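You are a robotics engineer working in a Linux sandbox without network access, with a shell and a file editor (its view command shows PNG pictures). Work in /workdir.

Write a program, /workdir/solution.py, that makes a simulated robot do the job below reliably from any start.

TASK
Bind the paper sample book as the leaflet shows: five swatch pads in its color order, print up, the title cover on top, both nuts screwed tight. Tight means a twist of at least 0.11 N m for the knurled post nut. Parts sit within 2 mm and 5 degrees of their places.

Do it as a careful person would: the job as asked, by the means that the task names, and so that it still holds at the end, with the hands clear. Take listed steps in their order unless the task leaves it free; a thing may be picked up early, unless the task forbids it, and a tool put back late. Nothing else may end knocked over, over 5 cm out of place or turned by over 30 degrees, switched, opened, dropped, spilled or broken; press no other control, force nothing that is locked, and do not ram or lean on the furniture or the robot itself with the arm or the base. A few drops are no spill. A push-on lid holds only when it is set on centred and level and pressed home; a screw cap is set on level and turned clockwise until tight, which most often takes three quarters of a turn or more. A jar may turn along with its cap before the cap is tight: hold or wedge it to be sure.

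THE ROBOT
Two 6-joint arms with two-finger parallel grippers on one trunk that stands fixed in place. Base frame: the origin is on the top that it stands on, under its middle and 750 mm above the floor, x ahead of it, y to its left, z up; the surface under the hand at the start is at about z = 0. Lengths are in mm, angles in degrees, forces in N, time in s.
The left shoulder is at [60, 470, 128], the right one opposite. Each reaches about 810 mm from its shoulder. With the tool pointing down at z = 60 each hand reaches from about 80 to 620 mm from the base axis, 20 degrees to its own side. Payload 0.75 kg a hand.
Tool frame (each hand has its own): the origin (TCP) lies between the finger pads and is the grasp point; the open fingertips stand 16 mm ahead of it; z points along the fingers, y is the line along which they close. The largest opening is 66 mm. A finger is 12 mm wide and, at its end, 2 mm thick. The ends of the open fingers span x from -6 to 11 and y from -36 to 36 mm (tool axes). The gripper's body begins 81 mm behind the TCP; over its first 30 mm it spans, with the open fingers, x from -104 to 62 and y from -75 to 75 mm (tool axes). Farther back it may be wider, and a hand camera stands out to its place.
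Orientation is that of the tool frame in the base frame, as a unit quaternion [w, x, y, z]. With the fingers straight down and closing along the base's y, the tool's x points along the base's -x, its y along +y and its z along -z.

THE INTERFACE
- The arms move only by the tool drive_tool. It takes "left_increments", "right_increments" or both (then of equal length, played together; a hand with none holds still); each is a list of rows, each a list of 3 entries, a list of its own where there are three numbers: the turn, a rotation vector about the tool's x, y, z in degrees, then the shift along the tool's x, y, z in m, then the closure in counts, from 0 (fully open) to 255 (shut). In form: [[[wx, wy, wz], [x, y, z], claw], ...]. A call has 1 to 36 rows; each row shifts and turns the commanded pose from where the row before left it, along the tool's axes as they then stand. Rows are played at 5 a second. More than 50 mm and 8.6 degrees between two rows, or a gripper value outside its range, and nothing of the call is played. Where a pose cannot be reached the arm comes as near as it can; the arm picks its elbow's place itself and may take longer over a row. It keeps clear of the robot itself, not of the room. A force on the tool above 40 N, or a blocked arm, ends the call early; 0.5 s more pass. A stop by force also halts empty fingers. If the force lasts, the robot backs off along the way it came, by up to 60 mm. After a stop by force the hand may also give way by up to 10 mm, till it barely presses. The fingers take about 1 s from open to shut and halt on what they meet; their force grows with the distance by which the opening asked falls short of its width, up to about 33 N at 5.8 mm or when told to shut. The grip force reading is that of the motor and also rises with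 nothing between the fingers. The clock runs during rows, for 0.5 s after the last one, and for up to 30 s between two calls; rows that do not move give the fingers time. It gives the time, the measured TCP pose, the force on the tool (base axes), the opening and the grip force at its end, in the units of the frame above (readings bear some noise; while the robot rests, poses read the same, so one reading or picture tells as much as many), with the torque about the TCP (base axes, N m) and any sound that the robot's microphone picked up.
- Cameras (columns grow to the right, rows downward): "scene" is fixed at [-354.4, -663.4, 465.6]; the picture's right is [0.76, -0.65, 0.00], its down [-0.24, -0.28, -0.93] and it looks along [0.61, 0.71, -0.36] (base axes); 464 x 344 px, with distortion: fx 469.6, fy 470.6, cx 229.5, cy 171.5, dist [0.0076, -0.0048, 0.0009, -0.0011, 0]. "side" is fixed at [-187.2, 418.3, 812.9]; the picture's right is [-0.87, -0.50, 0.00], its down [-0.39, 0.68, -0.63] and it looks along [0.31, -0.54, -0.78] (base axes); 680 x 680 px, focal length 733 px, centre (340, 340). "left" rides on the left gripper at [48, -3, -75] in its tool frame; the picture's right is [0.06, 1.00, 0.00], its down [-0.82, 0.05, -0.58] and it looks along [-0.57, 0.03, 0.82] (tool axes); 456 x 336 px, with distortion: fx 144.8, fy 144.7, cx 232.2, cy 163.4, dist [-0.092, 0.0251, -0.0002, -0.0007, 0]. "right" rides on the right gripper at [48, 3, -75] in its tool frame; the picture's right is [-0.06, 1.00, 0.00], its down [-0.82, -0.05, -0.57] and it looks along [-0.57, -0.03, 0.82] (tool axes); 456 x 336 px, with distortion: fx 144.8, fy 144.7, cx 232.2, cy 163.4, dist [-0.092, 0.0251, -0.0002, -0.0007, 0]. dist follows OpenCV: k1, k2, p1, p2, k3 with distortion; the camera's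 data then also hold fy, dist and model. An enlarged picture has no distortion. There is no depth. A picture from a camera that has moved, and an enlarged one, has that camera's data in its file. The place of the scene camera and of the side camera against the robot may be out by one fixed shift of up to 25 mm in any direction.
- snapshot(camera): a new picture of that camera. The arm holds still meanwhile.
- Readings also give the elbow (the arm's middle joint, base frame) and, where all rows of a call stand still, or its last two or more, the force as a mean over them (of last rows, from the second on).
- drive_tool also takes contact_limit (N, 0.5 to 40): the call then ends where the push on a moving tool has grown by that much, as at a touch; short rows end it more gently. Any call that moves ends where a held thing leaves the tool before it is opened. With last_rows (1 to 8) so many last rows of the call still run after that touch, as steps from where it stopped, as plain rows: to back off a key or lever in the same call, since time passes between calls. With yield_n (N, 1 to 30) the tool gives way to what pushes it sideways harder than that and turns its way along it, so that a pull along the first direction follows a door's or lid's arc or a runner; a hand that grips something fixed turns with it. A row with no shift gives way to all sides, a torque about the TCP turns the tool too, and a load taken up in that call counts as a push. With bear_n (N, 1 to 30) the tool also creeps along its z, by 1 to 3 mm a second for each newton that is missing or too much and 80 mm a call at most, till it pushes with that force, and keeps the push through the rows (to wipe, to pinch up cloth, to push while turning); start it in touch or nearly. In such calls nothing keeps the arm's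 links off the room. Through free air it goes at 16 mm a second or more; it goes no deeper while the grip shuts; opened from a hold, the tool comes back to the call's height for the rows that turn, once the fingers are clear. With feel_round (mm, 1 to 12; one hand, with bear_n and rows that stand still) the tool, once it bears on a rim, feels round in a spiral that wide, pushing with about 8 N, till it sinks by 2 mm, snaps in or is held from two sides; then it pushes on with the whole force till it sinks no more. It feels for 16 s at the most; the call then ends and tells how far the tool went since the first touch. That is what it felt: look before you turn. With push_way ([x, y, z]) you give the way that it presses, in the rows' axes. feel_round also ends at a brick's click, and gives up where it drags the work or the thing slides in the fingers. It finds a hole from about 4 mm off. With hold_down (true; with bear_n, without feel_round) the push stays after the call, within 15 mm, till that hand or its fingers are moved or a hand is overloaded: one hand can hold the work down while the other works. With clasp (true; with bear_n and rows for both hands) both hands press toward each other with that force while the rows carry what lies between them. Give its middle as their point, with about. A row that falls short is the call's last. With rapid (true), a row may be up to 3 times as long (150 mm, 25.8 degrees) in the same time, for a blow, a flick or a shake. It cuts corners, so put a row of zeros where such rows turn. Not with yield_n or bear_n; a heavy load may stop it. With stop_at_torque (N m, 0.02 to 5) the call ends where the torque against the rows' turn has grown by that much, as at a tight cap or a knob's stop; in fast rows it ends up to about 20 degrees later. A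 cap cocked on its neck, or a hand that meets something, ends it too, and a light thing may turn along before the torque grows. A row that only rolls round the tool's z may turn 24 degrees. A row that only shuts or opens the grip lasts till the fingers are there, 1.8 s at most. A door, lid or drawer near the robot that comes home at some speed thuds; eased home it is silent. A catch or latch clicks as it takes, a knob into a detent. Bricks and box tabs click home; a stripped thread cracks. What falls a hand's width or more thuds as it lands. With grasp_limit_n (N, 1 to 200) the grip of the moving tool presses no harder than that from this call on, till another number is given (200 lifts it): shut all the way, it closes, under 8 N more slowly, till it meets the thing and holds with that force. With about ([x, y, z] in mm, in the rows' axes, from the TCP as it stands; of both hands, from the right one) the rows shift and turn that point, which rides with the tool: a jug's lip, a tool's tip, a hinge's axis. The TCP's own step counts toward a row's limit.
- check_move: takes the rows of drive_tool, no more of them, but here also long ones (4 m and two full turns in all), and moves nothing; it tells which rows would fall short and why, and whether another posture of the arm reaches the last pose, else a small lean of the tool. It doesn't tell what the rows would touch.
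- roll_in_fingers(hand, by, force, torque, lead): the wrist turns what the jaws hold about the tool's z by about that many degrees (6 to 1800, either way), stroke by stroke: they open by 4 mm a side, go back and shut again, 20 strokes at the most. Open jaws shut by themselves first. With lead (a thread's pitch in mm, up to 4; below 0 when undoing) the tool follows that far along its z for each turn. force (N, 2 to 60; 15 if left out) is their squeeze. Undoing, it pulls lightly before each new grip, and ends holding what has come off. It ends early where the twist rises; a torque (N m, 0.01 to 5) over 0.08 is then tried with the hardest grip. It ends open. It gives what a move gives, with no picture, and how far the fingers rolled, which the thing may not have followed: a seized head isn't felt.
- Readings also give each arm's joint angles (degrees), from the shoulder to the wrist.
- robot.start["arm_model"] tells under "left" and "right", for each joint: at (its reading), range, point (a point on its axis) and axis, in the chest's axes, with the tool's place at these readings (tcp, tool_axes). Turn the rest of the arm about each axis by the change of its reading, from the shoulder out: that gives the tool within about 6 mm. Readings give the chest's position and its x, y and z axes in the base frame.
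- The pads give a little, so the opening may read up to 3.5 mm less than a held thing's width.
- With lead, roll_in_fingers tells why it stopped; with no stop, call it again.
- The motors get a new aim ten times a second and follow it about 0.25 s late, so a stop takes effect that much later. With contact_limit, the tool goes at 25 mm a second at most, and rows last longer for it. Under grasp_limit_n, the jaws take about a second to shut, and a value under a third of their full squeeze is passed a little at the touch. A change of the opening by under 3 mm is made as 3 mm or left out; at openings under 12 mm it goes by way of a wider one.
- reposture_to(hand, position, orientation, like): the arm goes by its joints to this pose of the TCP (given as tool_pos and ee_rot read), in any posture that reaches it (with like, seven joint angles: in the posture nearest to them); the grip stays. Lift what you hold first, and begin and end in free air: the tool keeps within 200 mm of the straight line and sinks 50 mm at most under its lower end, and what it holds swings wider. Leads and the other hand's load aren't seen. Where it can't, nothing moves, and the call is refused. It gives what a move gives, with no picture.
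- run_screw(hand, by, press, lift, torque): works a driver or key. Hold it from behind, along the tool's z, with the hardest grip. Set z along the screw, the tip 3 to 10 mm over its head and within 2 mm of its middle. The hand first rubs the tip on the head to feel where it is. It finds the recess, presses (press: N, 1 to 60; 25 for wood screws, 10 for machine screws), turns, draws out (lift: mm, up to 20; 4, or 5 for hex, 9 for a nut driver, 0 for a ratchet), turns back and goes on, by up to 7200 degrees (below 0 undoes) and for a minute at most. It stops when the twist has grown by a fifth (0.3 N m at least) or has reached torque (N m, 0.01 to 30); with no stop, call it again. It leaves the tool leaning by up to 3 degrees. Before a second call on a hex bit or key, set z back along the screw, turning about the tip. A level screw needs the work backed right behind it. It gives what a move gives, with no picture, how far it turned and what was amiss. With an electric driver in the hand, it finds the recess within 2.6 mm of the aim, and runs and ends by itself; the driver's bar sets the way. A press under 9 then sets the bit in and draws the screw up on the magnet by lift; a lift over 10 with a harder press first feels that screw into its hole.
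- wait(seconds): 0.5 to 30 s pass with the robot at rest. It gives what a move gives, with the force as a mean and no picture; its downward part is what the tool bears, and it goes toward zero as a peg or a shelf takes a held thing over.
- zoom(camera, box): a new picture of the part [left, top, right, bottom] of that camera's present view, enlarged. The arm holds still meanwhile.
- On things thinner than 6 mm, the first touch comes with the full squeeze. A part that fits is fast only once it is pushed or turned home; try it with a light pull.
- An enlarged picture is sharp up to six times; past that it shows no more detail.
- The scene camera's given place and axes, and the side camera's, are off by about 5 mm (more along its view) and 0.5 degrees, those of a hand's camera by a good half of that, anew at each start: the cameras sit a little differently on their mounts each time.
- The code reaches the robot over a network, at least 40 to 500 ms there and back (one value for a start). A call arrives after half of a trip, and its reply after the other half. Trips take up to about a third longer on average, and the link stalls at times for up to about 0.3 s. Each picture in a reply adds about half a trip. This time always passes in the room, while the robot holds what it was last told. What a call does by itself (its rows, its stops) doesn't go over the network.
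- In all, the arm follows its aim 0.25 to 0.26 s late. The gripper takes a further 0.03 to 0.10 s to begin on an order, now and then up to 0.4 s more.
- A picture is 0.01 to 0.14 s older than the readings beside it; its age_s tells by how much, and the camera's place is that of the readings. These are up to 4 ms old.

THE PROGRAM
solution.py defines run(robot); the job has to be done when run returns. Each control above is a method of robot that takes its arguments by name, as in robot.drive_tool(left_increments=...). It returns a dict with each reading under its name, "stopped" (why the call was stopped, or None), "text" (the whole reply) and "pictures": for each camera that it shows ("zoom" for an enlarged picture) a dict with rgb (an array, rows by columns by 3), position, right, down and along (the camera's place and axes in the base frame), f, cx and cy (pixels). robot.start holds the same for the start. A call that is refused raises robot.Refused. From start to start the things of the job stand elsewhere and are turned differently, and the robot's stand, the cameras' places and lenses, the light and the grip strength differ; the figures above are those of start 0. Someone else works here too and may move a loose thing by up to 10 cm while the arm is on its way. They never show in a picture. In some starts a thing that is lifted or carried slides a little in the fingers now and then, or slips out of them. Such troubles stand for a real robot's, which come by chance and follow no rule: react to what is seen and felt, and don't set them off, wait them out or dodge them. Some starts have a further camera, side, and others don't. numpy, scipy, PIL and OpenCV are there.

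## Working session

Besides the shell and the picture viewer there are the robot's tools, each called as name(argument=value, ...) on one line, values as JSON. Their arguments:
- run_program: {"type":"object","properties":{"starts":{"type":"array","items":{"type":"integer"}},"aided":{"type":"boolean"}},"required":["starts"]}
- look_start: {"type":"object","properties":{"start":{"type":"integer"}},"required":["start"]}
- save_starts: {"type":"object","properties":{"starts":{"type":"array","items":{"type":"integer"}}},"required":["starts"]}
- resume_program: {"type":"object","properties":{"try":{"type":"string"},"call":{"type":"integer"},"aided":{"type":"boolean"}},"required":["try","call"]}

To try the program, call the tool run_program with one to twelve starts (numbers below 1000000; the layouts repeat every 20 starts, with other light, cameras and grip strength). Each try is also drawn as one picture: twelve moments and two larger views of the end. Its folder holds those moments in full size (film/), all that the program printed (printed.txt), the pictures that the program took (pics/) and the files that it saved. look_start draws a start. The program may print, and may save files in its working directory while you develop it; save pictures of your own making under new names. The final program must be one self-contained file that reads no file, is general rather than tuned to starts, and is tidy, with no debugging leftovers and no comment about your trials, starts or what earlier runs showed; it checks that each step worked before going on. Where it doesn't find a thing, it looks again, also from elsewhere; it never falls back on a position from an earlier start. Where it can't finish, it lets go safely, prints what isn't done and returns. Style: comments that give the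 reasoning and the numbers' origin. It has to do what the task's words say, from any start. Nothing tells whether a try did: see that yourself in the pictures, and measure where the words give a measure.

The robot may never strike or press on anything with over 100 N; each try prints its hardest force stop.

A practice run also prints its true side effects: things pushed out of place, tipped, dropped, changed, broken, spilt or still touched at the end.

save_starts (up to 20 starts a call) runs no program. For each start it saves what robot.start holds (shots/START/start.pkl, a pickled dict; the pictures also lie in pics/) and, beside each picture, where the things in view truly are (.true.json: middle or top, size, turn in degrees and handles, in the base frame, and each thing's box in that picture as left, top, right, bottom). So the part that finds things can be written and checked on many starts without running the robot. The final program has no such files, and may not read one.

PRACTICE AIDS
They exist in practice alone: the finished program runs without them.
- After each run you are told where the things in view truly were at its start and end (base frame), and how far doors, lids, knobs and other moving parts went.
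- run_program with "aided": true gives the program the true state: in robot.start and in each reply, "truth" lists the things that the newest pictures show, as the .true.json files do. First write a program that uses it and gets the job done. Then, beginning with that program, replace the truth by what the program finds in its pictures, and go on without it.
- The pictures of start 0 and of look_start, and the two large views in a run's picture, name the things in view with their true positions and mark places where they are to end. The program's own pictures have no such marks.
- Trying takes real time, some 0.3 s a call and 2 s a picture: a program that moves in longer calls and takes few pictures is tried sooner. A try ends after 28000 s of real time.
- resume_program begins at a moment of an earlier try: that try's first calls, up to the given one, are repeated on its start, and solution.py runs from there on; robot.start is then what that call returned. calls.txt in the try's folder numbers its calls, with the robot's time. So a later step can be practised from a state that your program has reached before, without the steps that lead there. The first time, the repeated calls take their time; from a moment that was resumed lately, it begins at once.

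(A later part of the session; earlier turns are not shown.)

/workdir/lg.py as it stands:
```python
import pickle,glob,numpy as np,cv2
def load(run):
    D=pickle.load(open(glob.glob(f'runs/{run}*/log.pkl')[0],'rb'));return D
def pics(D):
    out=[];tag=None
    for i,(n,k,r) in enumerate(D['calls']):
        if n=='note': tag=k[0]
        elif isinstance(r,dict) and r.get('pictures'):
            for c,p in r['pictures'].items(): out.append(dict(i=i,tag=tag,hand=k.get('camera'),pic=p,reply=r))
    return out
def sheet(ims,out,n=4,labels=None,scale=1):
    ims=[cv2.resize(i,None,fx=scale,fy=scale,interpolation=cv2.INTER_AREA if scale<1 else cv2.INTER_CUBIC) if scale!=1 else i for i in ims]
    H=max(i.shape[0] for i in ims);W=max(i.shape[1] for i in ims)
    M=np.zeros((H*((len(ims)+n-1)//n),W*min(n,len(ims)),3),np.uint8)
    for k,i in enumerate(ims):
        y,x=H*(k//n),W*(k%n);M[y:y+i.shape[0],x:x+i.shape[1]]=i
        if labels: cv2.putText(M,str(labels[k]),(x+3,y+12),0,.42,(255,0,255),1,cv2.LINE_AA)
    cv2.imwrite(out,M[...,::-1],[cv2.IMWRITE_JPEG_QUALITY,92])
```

run_program(starts=[441,418,452,629,625,604,612,622,632,601,623,609], aided=true)

```text
start 441: the program ran to its end; ended at 1596 s after 879 calls; force stops 0; side effects: none; picture: runs/046_start441/film.png
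truly, at the start (base frame, mm): purple swatch pad middle [372.0, 241.0, 24.0], turned -87.0 degrees; green swatch pad middle [202.0, 231.0, 24.0], turned -87.0 degrees; yellow swatch pad middle [228.0, -219.0, 24.0], turned -87.0 degrees; orange swatch pad middle [398.0, -209.0, 24.0], turned 93.0 degrees; red swatch pad middle [287.0, 236.0, 24.0], turned 93.0 degrees; title cover middle [385.0, 16.0, 21.0], turned -87.0 degrees; knurled post nut middle [138.0, 66.0, 7.0], turned 7.0 degrees; knurled post nut middle [187.0, 7.0, 19.0], turned 41.0 degrees; back cover middle [275.0, 10.0, 38.0], turned -87.0 degrees; sample book board middle [300.0, 11.0, 10.0], turned -87.0 degrees; white swatch pad middle [313.0, -214.0, 24.0], turned -87.0 degrees; leaflet middle [606.0, 36.0, 133.0], turned -79.0 degrees
truly, at the end (base frame, mm): purple swatch pad middle [276.0, 10.0, 18.0], turned -88.0 degrees; green swatch pad middle [276.0, 10.0, 26.0], turned -87.0 degrees; yellow swatch pad middle [276.0, 11.0, 34.0], turned -87.0 degrees; orange swatch pad middle [276.0, 11.0, 42.0], turned -87.0 degrees; red swatch pad middle [276.0, 11.0, 50.0], turned -87.0 degrees; title cover middle [276.0, 11.0, 56.0], turned -87.0 degrees; knurled post nut middle [289.0, 59.0, 64.0], turned -89.0 degrees; knurled post nut middle [293.0, -37.0, 64.0], turned 121.0 degrees; white swatch pad middle [313.0, -214.0, 24.0], turned -87.0 degrees; back cover middle [275.0, 10.0, 38.0], turned -87.0 degrees; sample book board middle [300.0, 11.0, 10.0], turned -87.0 degrees; leaflet middle [606.0, 36.0, 133.0], turned -79.0 degrees
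The leaflet's order, from the bottom up: purple, green, yellow, orange, red
A nut is screwed down with at least 0.15 N m.
A nut is screwed down with at least 0.15 N m.
The book is bound.

start 418: the program ran to its end; ended at 1694 s after 897 calls; force stops 0; side effects: none; picture: runs/046_start418/film.png
truly, at the start (base frame, mm): purple swatch pad middle [322.0, 190.0, 24.0], turned -87.0 degrees; green swatch pad middle [152.0, 181.0, 24.0], turned -87.0 degrees; yellow swatch pad middle [178.0, -269.0, 24.0], turned -87.0 degrees; orange swatch pad middle [348.0, -259.0, 24.0], turned 93.0 degrees; red swatch pad middle [237.0, 186.0, 24.0], turned 93.0 degrees; title cover middle [335.0, -34.0, 21.0], turned -87.0 degrees; knurled post nut middle [148.0, -156.0, 19.0], turned 141.0 degrees; knurled post nut middle [85.0, -65.0, 7.0], turned 96.0 degrees; white swatch pad middle [263.0, -264.0, 24.0], turned -87.0 degrees; sample book board middle [250.0, -39.0, 10.0], turned -87.0 degrees; back cover middle [225.0, -40.0, 38.0], turned -87.0 degrees; leaflet middle [542.0, -71.0, 133.0], turned -85.0 degrees
truly, at the end (base frame, mm): purple swatch pad middle [227.0, -40.0, 18.0], turned -86.0 degrees; green swatch pad middle [227.0, -40.0, 26.0], turned -86.0 degrees; yellow swatch pad middle [227.0, -40.0, 34.0], turned -87.0 degrees; orange swatch pad middle [227.0, -40.0, 42.0], turned -86.0 degrees; red swatch pad middle [226.0, -40.0, 50.0], turned -86.0 degrees; title cover middle [226.0, -40.0, 56.0], turned -86.0 degrees; knurled post nut middle [245.0, -87.0, 64.0], turned -137.0 degrees; knurled post nut middle [240.0, 8.0, 64.0], turned 11.0 degrees; white swatch pad middle [263.0, -264.0, 24.0], turned -87.0 degrees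; back cover middle [226.0, -40.0, 38.0], turned -87.0 degrees; sample book board middle [250.0, -40.0, 10.0], turned -87.0 degrees; leaflet middle [542.0, -71.0, 133.0], turned -85.0 degrees; tied bouquet middle [513.0, 622.0, 221.0], turned -90.0 degrees; glass jar middle [497.0, 615.0, 79.0], turned -90.0 degrees
The leaflet's order, from the bottom up: purple, green, yellow, orange, red
A step has to be done again: the right arm was stopped: stopped in row 9 (right hand): the held thing left the tool; the commanded pose is now the measured one
A nut is screwed down with at least 0.15 N m.
A nut is screwed down with at least 0.16 N m.
The book is bound.

start 452: the program ran to its end; ended at 2043 s after 961 calls; force stops 0; side effects: none; picture: runs/046_start452/film.png
truly, at the start (base frame, mm): purple swatch pad middle [372.0, 240.0, 24.0], turned -87.0 degrees; green swatch pad middle [202.0, 231.0, 24.0], turned -87.0 degrees; yellow swatch pad middle [228.0, -219.0, 24.0], turned -87.0 degrees; orange swatch pad middle [398.0, -209.0, 24.0], turned 93.0 degrees; red swatch pad middle [287.0, 236.0, 24.0], turned 93.0 degrees; title cover middle [385.0, 16.0, 21.0], turned -87.0 degrees; knurled post nut middle [171.0, 22.0, 19.0], turned -84.0 degrees; knurled post nut middle [155.0, -41.0, 9.0], turned 92.0 degrees; back cover middle [275.0, 10.0, 38.0], turned -87.0 degrees; sample book board middle [300.0, 11.0, 10.0], turned -87.0 degrees; white swatch pad middle [313.0, -214.0, 24.0], turned -87.0 degrees; leaflet middle [577.0, 38.0, 133.0], turned -83.0 degrees; tied bouquet middle [563.0, 672.0, 221.0], turned -90.0 degrees
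truly, at the end (base frame, mm): purple swatch pad middle [275.0, 9.0, 18.0], turned -88.0 degrees; green swatch pad middle [276.0, 9.0, 26.0], turned -88.0 degrees; yellow swatch pad middle [275.0, 9.0, 34.0], turned -87.0 degrees; orange swatch pad middle [276.0, 9.0, 42.0], turned -88.0 degrees; red swatch pad middle [276.0, 9.0, 50.0], turned -88.0 degrees; title cover middle [275.0, 9.0, 56.0], turned -87.0 degrees; knurled post nut middle [289.0, 58.0, 64.0], turned 177.0 degrees; knurled post nut middle [294.0, -38.0, 64.0], turned 74.0 degrees; white swatch pad middle [313.0, -214.0, 24.0], turned -87.0 degrees; back cover middle [276.0, 9.0, 38.0], turned -87.0 degrees; sample book board middle [300.0, 10.0, 10.0], turned -87.0 degrees; leaflet middle [577.0, 38.0, 133.0], turned -83.0 degrees
The leaflet's order, from the bottom up: purple, green, yellow, orange, red
A nut is screwed down with at least 0.14 N m.
A nut is screwed down with at least 0.15 N m.
The book is bound.

start 629: the program ran to its end; ended at 1469 s after 807 calls; force stops 0; side effects: none; picture: runs/046_start629/film.png
truly, at the start (base frame, mm): purple swatch pad middle [372.0, 241.0, 24.0], turned -87.0 degrees; green swatch pad middle [202.0, 231.0, 24.0], turned -87.0 degrees; yellow swatch pad middle [228.0, -219.0, 24.0], turned -87.0 degrees; orange swatch pad middle [398.0, -209.0, 24.0], turned 93.0 degrees; red swatch pad middle [287.0, 236.0, 24.0], turned 93.0 degrees; title cover middle [385.0, 16.0, 21.0], turned -87.0 degrees; knurled post nut middle [134.0, -82.0, 7.0], turned -8.0 degrees; knurled post nut middle [174.0, 1.0, 19.0], turned 177.0 degrees; white swatch pad middle [313.0, -214.0, 24.0], turned -87.0 degrees; back cover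 middle [275.0, 10.0, 38.0], turned -87.0 degrees; sample book board middle [300.0, 11.0, 10.0], turned -87.0 degrees; leaflet middle [565.0, 89.0, 133.0], turned -89.0 degrees
truly, at the end (base frame, mm): purple swatch pad middle [275.0, 10.0, 18.0], turned -87.0 degrees; green swatch pad middle [275.0, 9.0, 26.0], turned -87.0 degrees; yellow swatch pad middle [275.0, 9.0, 34.0], turned -87.0 degrees; orange swatch pad middle [275.0, 10.0, 42.0], turned -87.0 degrees; red swatch pad middle [275.0, 9.0, 50.0], turned -87.0 degrees; title cover middle [275.0, 10.0, 56.0], turned -87.0 degrees; knurled post nut middle [293.0, -38.0, 64.0], turned 74.0 degrees; knurled post nut middle [288.0, 58.0, 64.0], turned 76.0 degrees; white swatch pad middle [313.0, -214.0, 24.0], turned -87.0 degrees; back cover middle [275.0, 9.0, 38.0], turned -87.0 degrees; sample book board middle [300.0, 11.0, 10.0], turned -87.0 degrees; leaflet middle [565.0, 89.0, 133.0], turned -89.0 degrees
The leaflet's order, from the bottom up: purple, green, yellow, orange, red
A nut is screwed down with at least 0.17 N m.
A nut is screwed down with at least 0.16 N m.
The book is bound.

start 625: the program ran to its end; ended at 1738 s after 858 calls; force stops 0; side effects: none; picture: runs/046_start625/film.png
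truly, at the start (base frame, mm): purple swatch pad middle [322.0, 190.0, 24.0], turned -87.0 degrees; green swatch pad middle [152.0, 181.0, 24.0], turned -87.0 degrees; yellow swatch pad middle [178.0, -269.0, 24.0], turned -87.0 degrees; orange swatch pad middle [348.0, -259.0, 24.0], turned 93.0 degrees; red swatch pad middle [237.0, 186.0, 24.0], turned 93.0 degrees; title cover middle [335.0, -34.0, 21.0], turned -87.0 degrees; knurled post nut middle [58.0, -139.0, 7.0], turned 139.0 degrees; knurled post nut middle [133.0, -164.0, 19.0], turned -37.0 degrees; leaflet middle [518.0, 11.0, 133.0], turned -90.0 degrees; sample book board middle [250.0, -39.0, 10.0], turned -87.0 degrees; white swatch pad middle [263.0, -264.0, 24.0], turned -87.0 degrees; back cover middle [225.0, -40.0, 38.0], turned -87.0 degrees
truly, at the end (base frame, mm): purple swatch pad middle [226.0, -37.0, 18.0], turned -87.0 degrees; green swatch pad middle [226.0, -37.0, 26.0], turned -87.0 degrees; yellow swatch pad middle [226.0, -37.0, 34.0], turned -87.0 degrees; orange swatch pad middle [226.0, -37.0, 42.0], turned -87.0 degrees; red swatch pad middle [226.0, -37.0, 50.0], turned -86.0 degrees; title cover middle [226.0, -37.0, 56.0], turned -86.0 degrees; knurled post nut middle [245.0, -85.0, 64.0], turned 167.0 degrees; knurled post nut middle [239.0, 11.0, 64.0], turned 40.0 degrees; white swatch pad middle [263.0, -262.0, 24.0], turned -87.0 degrees; back cover middle [226.0, -38.0, 38.0], turned -87.0 degrees; sample book board middle [250.0, -37.0, 10.0], turned -87.0 degrees; leaflet middle [518.0, 11.0, 133.0], turned -90.0 degrees; tied bouquet middle [513.0, 622.0, 221.0], turned -90.0 degrees; glass jar middle [497.0, 615.0, 79.0], turned -90.0 degrees
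The leaflet's order, from the bottom up: purple, green, yellow, orange, red
A nut is screwed down with at least 0.16 N m.
A nut is screwed down with at least 0.24 N m.
The book is bound.

start 604: the program ran to its end; ended at 1360 s after 728 calls; force stops 0; side effects: none; picture: runs/046_start604/film.png
truly, at the start (base frame, mm): purple swatch pad middle [372.0, 240.0, 24.0], turned -87.0 degrees; green swatch pad middle [202.0, 231.0, 24.0], turned -87.0 degrees; yellow swatch pad middle [228.0, -219.0, 24.0], turned -87.0 degrees; orange swatch pad middle [398.0, -209.0, 24.0], turned 93.0 degrees; red swatch pad middle [287.0, 236.0, 24.0], turned 93.0 degrees; title cover middle [385.0, 16.0, 21.0], turned -87.0 degrees; knurled post nut middle [159.0, -105.0, 7.0], turned -148.0 degrees; knurled post nut middle [186.0, -57.0, 19.0], turned -168.0 degrees; white swatch pad middle [313.0, -214.0, 24.0], turned -87.0 degrees; back cover middle [275.0, 10.0, 38.0], turned -87.0 degrees; sample book board middle [300.0, 11.0, 10.0], turned -87.0 degrees; leaflet middle [572.0, -8.0, 133.0], turned -88.0 degrees
truly, at the end (base frame, mm): purple swatch pad middle [276.0, 9.0, 18.0], turned -88.0 degrees; green swatch pad middle [276.0, 9.0, 26.0], turned -88.0 degrees; yellow swatch pad middle [276.0, 9.0, 34.0], turned -88.0 degrees; orange swatch pad middle [276.0, 10.0, 42.0], turned -87.0 degrees; red swatch pad middle [276.0, 10.0, 50.0], turned -87.0 degrees; title cover middle [276.0, 10.0, 56.0], turned -87.0 degrees; knurled post nut middle [294.0, -38.0, 64.0], turned -77.0 degrees; knurled post nut middle [289.0, 58.0, 64.0], turned 99.0 degrees; white swatch pad middle [313.0, -214.0, 24.0], turned -87.0 degrees; back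 cover middle [275.0, 9.0, 38.0], turned -87.0 degrees; sample book board middle [300.0, 11.0, 10.0], turned -87.0 degrees; leaflet middle [572.0, -8.0, 133.0], turned -88.0 degrees
The leaflet's order, from the bottom up: purple, green, yellow, orange, red
A nut is screwed down with at least 0.17 N m.
A nut is screwed down with at least 0.14 N m.
The book is bound.

start 612: the program ran to its end; ended at 1650 s after 829 calls; force stops 0; side effects: none; picture: runs/046_start612/film.png
truly, at the start (base frame, mm): purple swatch pad middle [372.0, 240.0, 24.0], turned -87.0 degrees; green swatch pad middle [202.0, 231.0, 24.0], turned -87.0 degrees; yellow swatch pad middle [228.0, -219.0, 24.0], turned -87.0 degrees; orange swatch pad middle [398.0, -209.0, 24.0], turned 93.0 degrees; red swatch pad middle [287.0, 236.0, 24.0], turned 93.0 degrees; title cover middle [385.0, 16.0, 21.0], turned -87.0 degrees; knurled post nut middle [171.0, 22.0, 19.0], turned -84.0 degrees; knurled post nut middle [155.0, -41.0, 9.0], turned 92.0 degrees; back cover middle [275.0, 10.0, 38.0], turned -87.0 degrees; sample book board middle [300.0, 11.0, 10.0], turned -87.0 degrees; white swatch pad middle [313.0, -214.0, 24.0], turned -87.0 degrees; leaflet middle [577.0, 38.0, 133.0], turned -83.0 degrees
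truly, at the end (base frame, mm): purple swatch pad middle [276.0, 8.0, 18.0], turned -87.0 degrees; green swatch pad middle [276.0, 9.0, 26.0], turned -87.0 degrees; yellow swatch pad middle [276.0, 9.0, 34.0], turned -87.0 degrees; orange swatch pad middle [276.0, 9.0, 42.0], turned -87.0 degrees; red swatch pad middle [276.0, 9.0, 50.0], turned -87.0 degrees; title cover middle [276.0, 9.0, 56.0], turned -87.0 degrees; knurled post nut middle [290.0, 57.0, 64.0], turned 177.0 degrees; knurled post nut middle [295.0, -39.0, 64.0], turned 67.0 degrees; white swatch pad middle [313.0, -214.0, 24.0], turned -87.0 degrees; back cover middle [276.0, 8.0, 38.0], turned -87.0 degrees; sample book board middle [300.0, 11.0, 10.0], turned -87.0 degrees; leaflet middle [577.0, 38.0, 133.0], turned -83.0 degrees
The leaflet's order, from the bottom up: purple, green, yellow, orange, red
A nut is screwed down with at least 0.17 N m.
A nut is screwed down with at least 0.15 N m.
The book is bound.

start 622: the program ran to its end; ended at 1825 s after 926 calls; force stops 0; side effects: none; picture: runs/046_start622/film.png
truly, at the start (base frame, mm): purple swatch pad middle [372.0, 240.0, 24.0], turned -87.0 degrees; green swatch pad middle [202.0, 231.0, 24.0], turned -87.0 degrees; yellow swatch pad middle [228.0, -219.0, 24.0], turned -87.0 degrees; orange swatch pad middle [398.0, -209.0, 24.0], turned 93.0 degrees; red swatch pad middle [287.0, 236.0, 24.0], turned 93.0 degrees; title cover middle [385.0, 16.0, 21.0], turned -87.0 degrees; knurled post nut middle [146.0, -15.0, 7.0], turned -21.0 degrees; knurled post nut middle [134.0, -68.0, 7.0], turned 114.0 degrees; back cover middle [275.0, 10.0, 38.0], turned -87.0 degrees; sample book board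 middle [300.0, 11.0, 10.0], turned -87.0 degrees; white swatch pad middle [313.0, -214.0, 24.0], turned -87.0 degrees; leaflet middle [585.0, -26.0, 133.0], turned -83.0 degrees
truly, at the end (base frame, mm): purple swatch pad middle [275.0, 10.0, 18.0], turned -87.0 degrees; green swatch pad middle [275.0, 10.0, 26.0], turned -87.0 degrees; yellow swatch pad middle [275.0, 10.0, 34.0], turned -87.0 degrees; orange swatch pad middle [274.0, 10.0, 42.0], turned -87.0 degrees; red swatch pad middle [275.0, 10.0, 50.0], turned -87.0 degrees; title cover middle [275.0, 10.0, 56.0], turned -87.0 degrees; knurled post nut middle [288.0, 59.0, 64.0], turned -121.0 degrees; knurled post nut middle [293.0, -37.0, 64.0], turned 166.0 degrees; white swatch pad middle [313.0, -214.0, 24.0], turned -87.0 degrees; back cover middle [275.0, 10.0, 38.0], turned -87.0 degrees; sample book board middle [300.0, 10.0, 10.0], turned -87.0 degrees; leaflet middle [585.0, -26.0, 133.0], turned -83.0 degrees
The leaflet's order, from the bottom up: purple, green, yellow, orange, red
A nut is screwed down with at least 0.17 N m.
A nut is screwed down with at least 0.14 N m.
The book is bound.

start 632: the program ran to its end; ended at 1859 s after 965 calls; force stops 0; side effects: none; picture: runs/046_start632/film.png
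truly, at the start (base frame, mm): purple swatch pad middle [372.0, 240.0, 24.0], turned -87.0 degrees; green swatch pad middle [202.0, 231.0, 24.0], turned -87.0 degrees; yellow swatch pad middle [228.0, -219.0, 24.0], turned -87.0 degrees; orange swatch pad middle [398.0, -209.0, 24.0], turned 93.0 degrees; red swatch pad middle [287.0, 236.0, 24.0], turned 93.0 degrees; title cover middle [385.0, 16.0, 21.0], turned -87.0 degrees; knurled post nut middle [171.0, 22.0, 19.0], turned -84.0 degrees; knurled post nut middle [155.0, -41.0, 9.0], turned 92.0 degrees; back cover middle [275.0, 10.0, 38.0], turned -87.0 degrees; sample book board middle [300.0, 11.0, 10.0], turned -87.0 degrees; white swatch pad middle [313.0, -214.0, 24.0], turned -87.0 degrees; leaflet middle [577.0, 38.0, 133.0], turned -83.0 degrees; tied bouquet middle [563.0, 672.0, 221.0], turned -90.0 degrees; glass jar middle [547.0, 665.0, 79.0], turned -90.0 degrees
truly, at the end (base frame, mm): purple swatch pad middle [276.0, 10.0, 18.0], turned -88.0 degrees; green swatch pad middle [275.0, 10.0, 26.0], turned -88.0 degrees; yellow swatch pad middle [276.0, 10.0, 34.0], turned -88.0 degrees; orange swatch pad middle [276.0, 10.0, 42.0], turned -88.0 degrees; red swatch pad middle [276.0, 10.0, 50.0], turned -88.0 degrees; title cover middle [276.0, 10.0, 56.0], turned -88.0 degrees; knurled post nut middle [289.0, 59.0, 64.0], turned 176.0 degrees; knurled post nut middle [293.0, -37.0, 64.0], turned 69.0 degrees; white swatch pad middle [313.0, -214.0, 24.0], turned -87.0 degrees; back cover middle [275.0, 10.0, 38.0], turned -87.0 degrees; sample book board middle [300.0, 11.0, 10.0], turned -87.0 degrees; leaflet middle [577.0, 38.0, 133.0], turned -83.0 degrees
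The leaflet's order, from the bottom up: purple, green, yellow, orange, red
A nut is screwed down with at least 0.15 N m.
A nut is screwed down with at least 0.14 N m.
The book is bound.

start 601: the program ran to its end; ended at 1897 s after 1006 calls; force stops 0; side effects: none; picture: runs/046_start601/film.png
truly, at the start (base frame, mm): purple swatch pad middle [372.0, 240.0, 24.0], turned -87.0 degrees; green swatch pad middle [202.0, 231.0, 24.0], turned -87.0 degrees; yellow swatch pad middle [228.0, -219.0, 24.0], turned -87.0 degrees; orange swatch pad middle [398.0, -209.0, 24.0], turned 93.0 degrees; red swatch pad middle [287.0, 236.0, 24.0], turned 93.0 degrees; title cover middle [385.0, 16.0, 21.0], turned -87.0 degrees; knurled post nut middle [138.0, 66.0, 7.0], turned 7.0 degrees; knurled post nut middle [187.0, 7.0, 19.0], turned 41.0 degrees; back cover middle [275.0, 10.0, 38.0], turned -87.0 degrees; sample book board middle [300.0, 11.0, 10.0], turned -87.0 degrees; white swatch pad middle [313.0, -214.0, 24.0], turned -87.0 degrees; leaflet middle [606.0, 36.0, 133.0], turned -79.0 degrees; tied bouquet middle [563.0, 672.0, 221.0], turned -90.0 degrees
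truly, at the end (base frame, mm): purple swatch pad middle [277.0, 9.0, 18.0], turned -87.0 degrees; green swatch pad middle [277.0, 10.0, 26.0], turned -87.0 degrees; yellow swatch pad middle [277.0, 9.0, 34.0], turned -88.0 degrees; orange swatch pad middle [277.0, 10.0, 42.0], turned -87.0 degrees; red swatch pad middle [277.0, 10.0, 50.0], turned -87.0 degrees; title cover middle [277.0, 10.0, 56.0], turned -87.0 degrees; knurled post nut middle [295.0, -38.0, 64.0], turned 105.0 degrees; knurled post nut middle [290.0, 58.0, 64.0], turned -61.0 degrees; white swatch pad middle [314.0, -214.0, 24.0], turned -87.0 degrees; back cover middle [277.0, 9.0, 38.0], turned -87.0 degrees; sample book board middle [301.0, 10.0, 10.0], turned -87.0 degrees; leaflet middle [606.0, 36.0, 133.0], turned -79.0 degrees
The leaflet's order, from the bottom up: purple, green, yellow, orange, red
A step has to be done again: the nut has moved
A nut is screwed down with at least 0.14 N m.
A nut is screwed down with at least 0.15 N m.
The book is bound.

start 623: the program ran to its end; ended at 2056 s after 911 calls; force stops 0; side effects: none; picture: runs/046_start623/film.png
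truly, at the start (base frame, mm): purple swatch pad middle [322.0, 240.0, 24.0], turned -87.0 degrees; green swatch pad middle [152.0, 231.0, 24.0], turned -87.0 degrees; yellow swatch pad middle [178.0, -219.0, 24.0], turned -87.0 degrees; orange swatch pad middle [348.0, -209.0, 24.0], turned 93.0 degrees; red swatch pad middle [237.0, 236.0, 24.0], turned 93.0 degrees; title cover middle [335.0, 16.0, 21.0], turned -87.0 degrees; knurled post nut middle [137.0, 15.0, 19.0], turned 62.0 degrees; knurled post nut middle [99.0, -87.0, 7.0], turned 170.0 degrees; back cover middle [225.0, 10.0, 38.0], turned -87.0 degrees; sample book board middle [250.0, 11.0, 10.0], turned -87.0 degrees; white swatch pad middle [263.0, -214.0, 24.0], turned -87.0 degrees; leaflet middle [545.0, 53.0, 133.0], turned -81.0 degrees
truly, at the end (base frame, mm): purple swatch pad middle [227.0, 10.0, 18.0], turned -87.0 degrees; green swatch pad middle [226.0, 11.0, 26.0], turned -87.0 degrees; yellow swatch pad middle [227.0, 11.0, 34.0], turned -87.0 degrees; orange swatch pad middle [227.0, 11.0, 42.0], turned -87.0 degrees; red swatch pad middle [227.0, 11.0, 50.0], turned -87.0 degrees; title cover middle [227.0, 11.0, 56.0], turned -87.0 degrees; knurled post nut middle [240.0, 59.0, 64.0], turned -31.0 degrees; knurled post nut middle [245.0, -36.0, 64.0], turned -103.0 degrees; white swatch pad middle [263.0, -214.0, 24.0], turned -87.0 degrees; back cover middle [226.0, 11.0, 38.0], turned -87.0 degrees; sample book board middle [251.0, 11.0, 10.0], turned -87.0 degrees; leaflet middle [545.0, 53.0, 133.0], turned -81.0 degrees
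The leaflet's order, from the bottom up: purple, green, yellow, orange, red
A nut is screwed down with at least 0.18 N m.
A nut is screwed down with at least 0.15 N m.
The book is bound.

start 609: the program ran to its end; ended at 1847 s after 889 calls; force stops 0; side effects: none; picture: runs/046_start609/film.png
truly, at the start (base frame, mm): purple swatch pad middle [372.0, 241.0, 24.0], turned -87.0 degrees; green swatch pad middle [202.0, 231.0, 24.0], turned -87.0 degrees; yellow swatch pad middle [228.0, -219.0, 24.0], turned -87.0 degrees; orange swatch pad middle [398.0, -209.0, 24.0], turned 93.0 degrees; red swatch pad middle [287.0, 236.0, 24.0], turned 93.0 degrees; title cover middle [385.0, 16.0, 21.0], turned -87.0 degrees; knurled post nut middle [134.0, -82.0, 7.0], turned -8.0 degrees; knurled post nut middle [174.0, 1.0, 19.0], turned 177.0 degrees; white swatch pad middle [313.0, -214.0, 24.0], turned -87.0 degrees; leaflet middle [565.0, 89.0, 133.0], turned -89.0 degrees; back cover middle [275.0, 10.0, 38.0], turned -87.0 degrees; sample book board middle [300.0, 11.0, 10.0], turned -87.0 degrees
truly, at the end (base frame, mm): purple swatch pad middle [276.0, 9.0, 18.0], turned -88.0 degrees; green swatch pad middle [276.0, 9.0, 26.0], turned -88.0 degrees; yellow swatch pad middle [276.0, 10.0, 34.0], turned -88.0 degrees; orange swatch pad middle [276.0, 9.0, 42.0], turned -88.0 degrees; red swatch pad middle [276.0, 9.0, 50.0], turned -88.0 degrees; title cover middle [276.0, 10.0, 56.0], turned -87.0 degrees; knurled post nut middle [294.0, -38.0, 64.0], turned 83.0 degrees; knurled post nut middle [290.0, 58.0, 64.0], turned 70.0 degrees; white swatch pad middle [314.0, -214.0, 24.0], turned -87.0 degrees; back cover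 middle [276.0, 9.0, 38.0], turned -87.0 degrees; sample book board middle [301.0, 10.0, 10.0], turned -87.0 degrees; leaflet middle [565.0, 89.0, 133.0], turned -89.0 degrees
The leaflet's order, from the bottom up: purple, green, yellow, orange, red
A nut is screwed down with at least 0.14 N m.
A nut is screwed down with at least 0.14 N m.
The book is bound.
```

```bash
cd /workdir; ls runs | tail -14; ls -la runs/046_start441; cat t31.py t44.py final.py; python3 t44.py 046
```

```text
043_start515
043_start517
046_start418
046_start441
046_start452
046_start601
046_start604
046_start609
046_start612
046_start622
046_start623
046_start625
046_start629
046_start632
total 68884
drwxr-xr-x   4 agent agent     4096 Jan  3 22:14 .
drwxr-xr-x 134 agent agent     4096 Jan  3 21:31 ..
-rw-r--r--   1 agent agent    18894 Jan  1  1970 calls.txt
drwxr-xr-x   2 agent agent     4096 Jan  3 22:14 film
-rw-r--r--   1 agent agent  1551864 Jan  1  1970 film.png
-rw-r--r--   1 agent agent 68821634 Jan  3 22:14 log.pkl
drwxr-xr-x   2 agent agent    12288 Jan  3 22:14 pics
-rw-r--r--   1 agent agent      187 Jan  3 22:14 printed.txt
-rw-r--r--   1 agent agent    93409 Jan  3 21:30 solution.py
-rw-r--r--   1 agent agent    16308 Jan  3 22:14 trace.txt
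from lg import *
import sys,glob
# per nut: unwrapped angle at each look, with what happened in between
for run in [g[5:] for g in sorted(glob.glob('runs/'+sys.argv[1]+'*'))]:
    D=load(run);seq={};ev='';turn=0;last=None;h=None
    for i,(n,k,r) in enumerate(D['calls']):
        if n=='drive_tool':
            h='left' if 'left_increments' in k else 'right';q=r[h+'_joint angles'][6];pos=np.array(r[h+'_tool_pos'])
            if r[h+'_gripper_width']<19 and last is not None and pos[2]>60: turn+=abs(q-last)
            last=q
            if r['stopped'] and 'torque' in r['stopped']: ev+='S%.2f'%r[h+'_moment'][2]
        if n=='zoom' and D['calls'][i-1][1][0] in('open','end'):
            t=min([t for t in r['truth'] if 'nut' in t['name']],key=lambda t:np.linalg.norm(t['centre']-pos))
            s=seq.setdefault(t['centre'][1]>D['start']['truth'][0]['centre'][1]-230,[])
            if s: d=(s[-1][1]-t['yaw']+90)%360-90;s.append((s[-1][0]+d,t['yaw'],ev,turn-d,t['centre'][2]))
            else: s.append((0,t['yaw'],'',0,t['centre'][2]))
            ev='';turn=0
    for s in seq.values(): print(run[-3:],' '.join('%d%s%s'%(a-s[-1][0],e,'(slip%d)'%sl if sl>12 else '')+('z%d'%z if j==0 or z!=s[j-1][4] else '') for j,(a,y,e,sl,z) in enumerate(s)))
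import glob,re,sys,numpy as np,collections
V=collections.defaultdict(list)
for pre in sys.argv[1:]:
  for f in sorted(glob.glob(f'runs/{pre}*/trace.txt')):
    for l in open(f):
        w=l.replace('None','0').split()
        if len(w)>2 and w[1] in('top','held','still','seat','track','tip','through','nutfit','seize','hover'):
            V[w[1]].append((float(w[2])*(-1 if w[1]=='hover' else 1),f[14:17].strip('/'),w[0]))
        if len(w)>2 and w[1]=='sunk': V['sunk'].append((min(map(float,re.findall(r'-?\d+\.\d*',l)[:2])),f[14:17],w[0]))
        if "['" in l and 'DROP' not in l:
            x=np.array(list(map(float,re.findall(r'\d+\.\d*',l))));V['leaflet'].append((-round(float((x[:5]/x[5:]).max()),2),f[14:17],w[0]));V['leaflet at'].append((-int(w[0]),f[14:17],''))
for k,v in V.items():
    if k=='track': print('track-',sorted(x for x in v if x[0]<.5)[-3:]);v=[x for x in v if x[0]>=.5]
    print(k,len(v),' '.join('%g(%s:%s)'%x for x in sorted(v)[:6]))
import re,ast,sys
s=''.join(open(f'/workdir/src/{f}.py').read() for f in('head','a_geom','b_arm','c_see','d_hand','e_book','f_nut','g_job'))
s=''.join(l for l in s.splitlines(True) if '#DEV' not in l)
s=s.replace(', tag=None','').replace('.tolist(), tag)','.tolist())')
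s=re.sub(r"tag='\w+'",'',s)
s=re.sub(r", '\w+'\)",')',s)
s=re.sub(r'\n{4,}','\n\n\n',s).rstrip()+'\n'
ast.parse(s)
assert not re.search(r"\btag\b|\bP\(|note\(|DEV",s)
open(sys.argv[1] if len(sys.argv)>1 else '/workdir/solution.py','w').write(s)
print(len(s.splitlines()),'lines; longest',max(map(len,s.splitlines())),'; over 120:',sum(len(l)>120 for l in s.splitlines()))
leaflet 12 -0.13(452:16) -0.13(601:16) -0.13(622:16) -0.13(625:16) -0.12(418:16) -0.12(604:16)
leaflet at 12 -16(418:) -16(441:) -16(452:) -16(601:) -16(604:) -16(609:)
top 136 0.68(601:89) 0.72(623:32) 0.72(623:98) 0.73(418:31) 0.73(452:103) 0.73(612:31)
tip 271 0.47(601:248) 0.48(625:309) 0.49(418:385) 0.5(418:334) 0.5(632:372) 0.51(418:271)
hover 616 -23(625:201) -21(452:140) -19(622:195) -18(418:297) -17(418:137) -15(452:337)
still 73 0.99(418:417) 0.99(452:143) 0.99(452:305) 0.99(604:48) 0.99(623:124) 0.99(625:109)
held 307 0.8(418:75) 0.81(418:445) 0.82(609:425) 0.82(625:296) 0.83(622:414) 0.85(452:420)
through 82 0.08(632:330) 0.09(623:292) 0.1(609:335) 0.11(609:285) 0.11(612:255) 0.12(604:275)
sunk 82 -2.4(632:105) -0.57(609:295) -0.51(632:339) -0.37(632:317) 0.98(629:270) 1.46(604:134)
seat 72 0.81(609:92) 0.83(612:335) 0.83(629:92) 0.84(604:361) 0.88(622:106) 0.88(622:419)
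seize 1 1(418:243)
track- [(0.14, '609', '816'), (0.16, '601', '510'), (0.17, '623', '757')]
track 402 0.79(418:563) 0.8(623:786) 0.81(452:869) 0.81(601:1086) 0.81(622:803) 0.82(601:1008)
nutfit 68 0(601:498) 0.83(452:582) 0.83(612:413) 0.85(612:457) 0.85(612:501) 0.85(625:774)
```

```bash
cd /workdir; python3 t31.py 046 | awk '{printf "%s %s ...", $1, $2; for(i=NF-3;i<=NF;i++) printf " %s",$i; print ""}'; grep -h " find " runs/046*/trace.txt | cut -c1-150; grep -h " nest " runs/046*/trace.txt; grep -h " try " runs/046*/trace.txt | awk '$4<0.5 || $5<0.4 || $3<0.8' | head -20; grep -h " bore " runs/046*/trace.txt | awk '{printf "%s/%s ",$3,$4}'; python3 final.py /tmp/clean.py; awk 'length>120{print FNR": "$0}' /tmp/clean.py
```

```text
418 -2054z69 ... -285 -105z64 -11S-0.10 0
418 -2049z69 ... -11S-0.10(slip23) -9(slip42) -8(slip43) 0(slip33)
441 -2048z69 ... -220 -40z64 -1S-0.21(slip43) 0
441 -2044z69 ... -253 -73z64 -12S-0.15 0(slip14)
452 -2036z69 ... -222 -42z64 0S-0.09 0
452 -2040z69 ... -227 -31z64 -14S-0.14 0(slip18)
601 -2032z69 ... -248S-0.05 -201 -16S-0.08z64 0
601 -2080z69 ... -11(slip13)z64 -10S-0.17(slip34) -1(slip35) 0(slip25)
604 -2051z69 ... -281 -102z64 -2S-0.13 0
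604 -2054z69 ... -241 -62z64 -8S-0.13 0
609 -2037z69 ... -257 -78z64 -2S-0.17(slip58) 0(slip39)
609 -2054z69 ... -270 -91z64 -17S-0.11 0(slip18)
612 -2043z69 ... -229 -47z64 -2S-0.10(slip52) 0
612 -2043z69 ... -311 -130z64 -8S0.01 0(slip21)
622 -2079z69 ... -293 -114z64 -1S-0.05 0
622 -2051z69 ... -135S-0.11z64 -99 -1S-0.10 0(slip16)
623 -2042z69 ... -258 -76z64 -2S-0.19 0
623 -2047z69 ... -72S-0.11 -27 -2S-0.10 0(slip18)
625 -2056z69 ... -252 -76z64 0S-0.06 0
625 -2101z69 ... -304 -124z64 -1S-0.15 0
629 -2049z69 ... -236 -55z64 -5S-0.16(slip80) 0
629 -2045z69 ... -309 -129z64 -8S-0.13 0
632 -2041z69 ... -222 -43z64 0S-0.19 0
632 -2045z69 ... -297 -118z64 -1S-0.11 0
 195     find [(0.95, 115)]
 263     find [(0.94, 110), (0.95, 113)]
1091     find [(0.92, 123), (0.91, 123)]
 166     find [(0.96, 106)]
1066     find [(0.9, 112), (0.9, 110), (0.9, 110), (0.79, 81), (0.9, 112)]
 199     find [(0.95, 110)]
1166     find [(0.86, 92), (0.86, 92), (0.83, 88), (0.73, 65), (0.85, 91)]
 173     find [(0.97, 103)]
 504     find [(0.87, 101), (0.88, 102)]
1200     find [(0.86, 105), (0.86, 105), (0.86, 105), (0.86, 105), (0.86, 105)]
 184     find [(0.96, 103)]
 904     find [(0.93, 122), (0.94, 124)]
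 183     find [(0.93, 95)]
1083     find [(0.92, 116), (0.92, 116)]
 159     find [(0.93, 96)]
1015     find [(0.85, 102), (0.85, 102), (0.85, 102), (0.72, 69), (0.85, 102)]
 228     find [(0.92, 94)]
1119     find [(0.89, 100), (0.88, 99), (0.88, 99), (0.75, 65), (0.89, 100)]
 188     find [(0.95, 102)]
1100     find [(0.85, 102), (0.85, 102), (0.85, 102), (0.77, 79), (0.86, 103)]
 161     find [(0.96, 103)]
1045     find [(0.85, 95), (0.85, 95), (0.85, 95), (0.73, 69), (0.85, 95)]
 164     find [(0.94, 105)]
 993     find [(0.86, 102), (0.86, 102), (0.86, 102), (0.86, 102), (0.85, 99)]
 208     find [(0.94, 105)]
1184     find [(0.93, 113), (0.93, 113), (0.93, 113), (0.79, 81), (0.93, 113)]
 263   nest [ 0.74 -0.09  0.77  0.07 -0.15  2.68] 1.18
1091   nest [ 0.82  0.27 -0.03  0.65  0.26 -0.42] 0.48
1066   nest [-1.35  1.96  0.52 -0.1   1.99  0.63] 0.11
1166   nest [-1.9   0.59 -0.36 -1.32  0.58  0.3 ] 0.39
 504   nest [ 0.09 -0.26 -0.67  0.42 -0.24  0.06] 1.02
1200   nest [ 0.2   1.02 -0.54  1.2   1.04 -0.5 ] 0.34
 904   nest [0.04 1.21 0.22 0.8  1.22 0.16] 0.04
1083   nest [-1.34  0.95 -0.25 -0.19  0.98 -0.01] 0.24
1015   nest [ 1.76 -0.09  0.14  2.08 -0.09 -0.03] 0.64
1119   nest [-0.16  3.01 -0.42  0.07  2.99  1.25] 1.01
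1100   nest [-0.17  2.68 -0.52 -0.52  2.65 -0.34] 0.52
1045   nest [ 0.7   2.82 -0.64  0.18  2.81 -0.7 ] 0.11
 993   nest [-0.8   1.34  0.02 -0.56  1.34  0.62] 0.37
1184   nest [ 0.25 -0.52  0.83  1.78 -0.55  0.49] 1.99
 236       try 0.98 0.92 0.29
 227       try 1.0 0.95 0.21
 268       try 0.98 0.92 0.36
 414       try 0.83 0.46 1.4
 473       try 0.92 0.49 2.08
 477       try 0.89 0.46 2.16
 261       try 1.0 1.0 0.27
0.11/1.0 0/1.01 0.18/0.96 0.17/1.04 0/1.0 1.0/0.39 0/1.24 0.2/1.03 0.19/0.94 0.16/0.98 0.16/1.03 0.17/0.96 0.17/0.97 0/1.01 0.24/0.97 0/1.01 1.0/0.3 0/1.2 0.19/1.05 0/1.01 0/1.06 0/0.98 0.23/0.97 0.12/1.01 0.26/0.88 0/0.99 0.16/0.98 0/1.0 1.0/0.25 0/1.24 0.16/1.07 1719 lines; longest 133 ; over 120: 15
350: # ---------------------------------------------------------------- the things (sizes in mm, measured in enlarged pictures)
429: NUT_OVER_BOOK = [Outline(NUT_BODY, kind="edge", spacing=3.0), Outline(circle(NUT_RADIUS, (0, 0, 6), 48), "brass", spacing=3.0)]
597:             points, normals, edges, plain = map(np.concatenate, zip(*(find_edges(view, o, self.T, reach) for o in outlines)))
669:                 if fit.share > 0.45 and fit.count > 20 and fit.T[2, 3] > -15 and abs((inverse(plane) @ fit.T)[2, 3]) < 60:
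682:         signs = [contrast_of_holes(view, T) + (3 * darkness_of_text(view, T) if part.size == PAD else -navy_at(view, T, TEXT))
788:                 distances = np.array([np.median(view.pick(view.distance[name], pixels), axis=1) for name in PAD_COLOURS])
1003:         tool = self.first_reached([pointing_down(T[:3, 3], heading(T) + turn) @ pose((-4.7, 0, -FINGERTIP)) for turn in (90, -90)])
1079:         edges = [np.linspace(finger.corners[0], corner, 15)[3:] for finger in fingers(hand.OPENING) for corner in finger.corners[2:]]
1081:         boxes = [((0, 0, 0), (COVER[0] / 2, COVER[1] / 2, self.height))] + [(hole, (6, 6, POST_HEIGHT)) for hole in HOLES]
1098:             hand.travel(hand.within_reach(self.pose_for(hand) @ pose((0, 0, POST_HEIGHT + 17 + extra)) @ self.grasp(hand)))
1227:         """Grips the book low down by its top part, which is at pose T and at that height in it, and takes it to the nest."""
1229:         held = hand.seize(top, T, [raised(grasp, min(16 - height, 0) if height else 5) for grasp in self.grasps(hand)], 52)
1421:                 down = hand.roll(self.STROKE, self.PRESS, stop_at_torque=self.RUNNING) and self.depth(self.nut) > self.length - 2
1577:         rooms = {along: min(book.room(hand, T @ book.grasps(hand, along)[0]), 5) for along in (16, -16, 30, -30, 45, -45)}
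1603:         taker.taken_at = taker.joints_for(taker.first_reached([part.home @ inverse(held), part.home @ HALF_TURN @ inverse(held)]))
```

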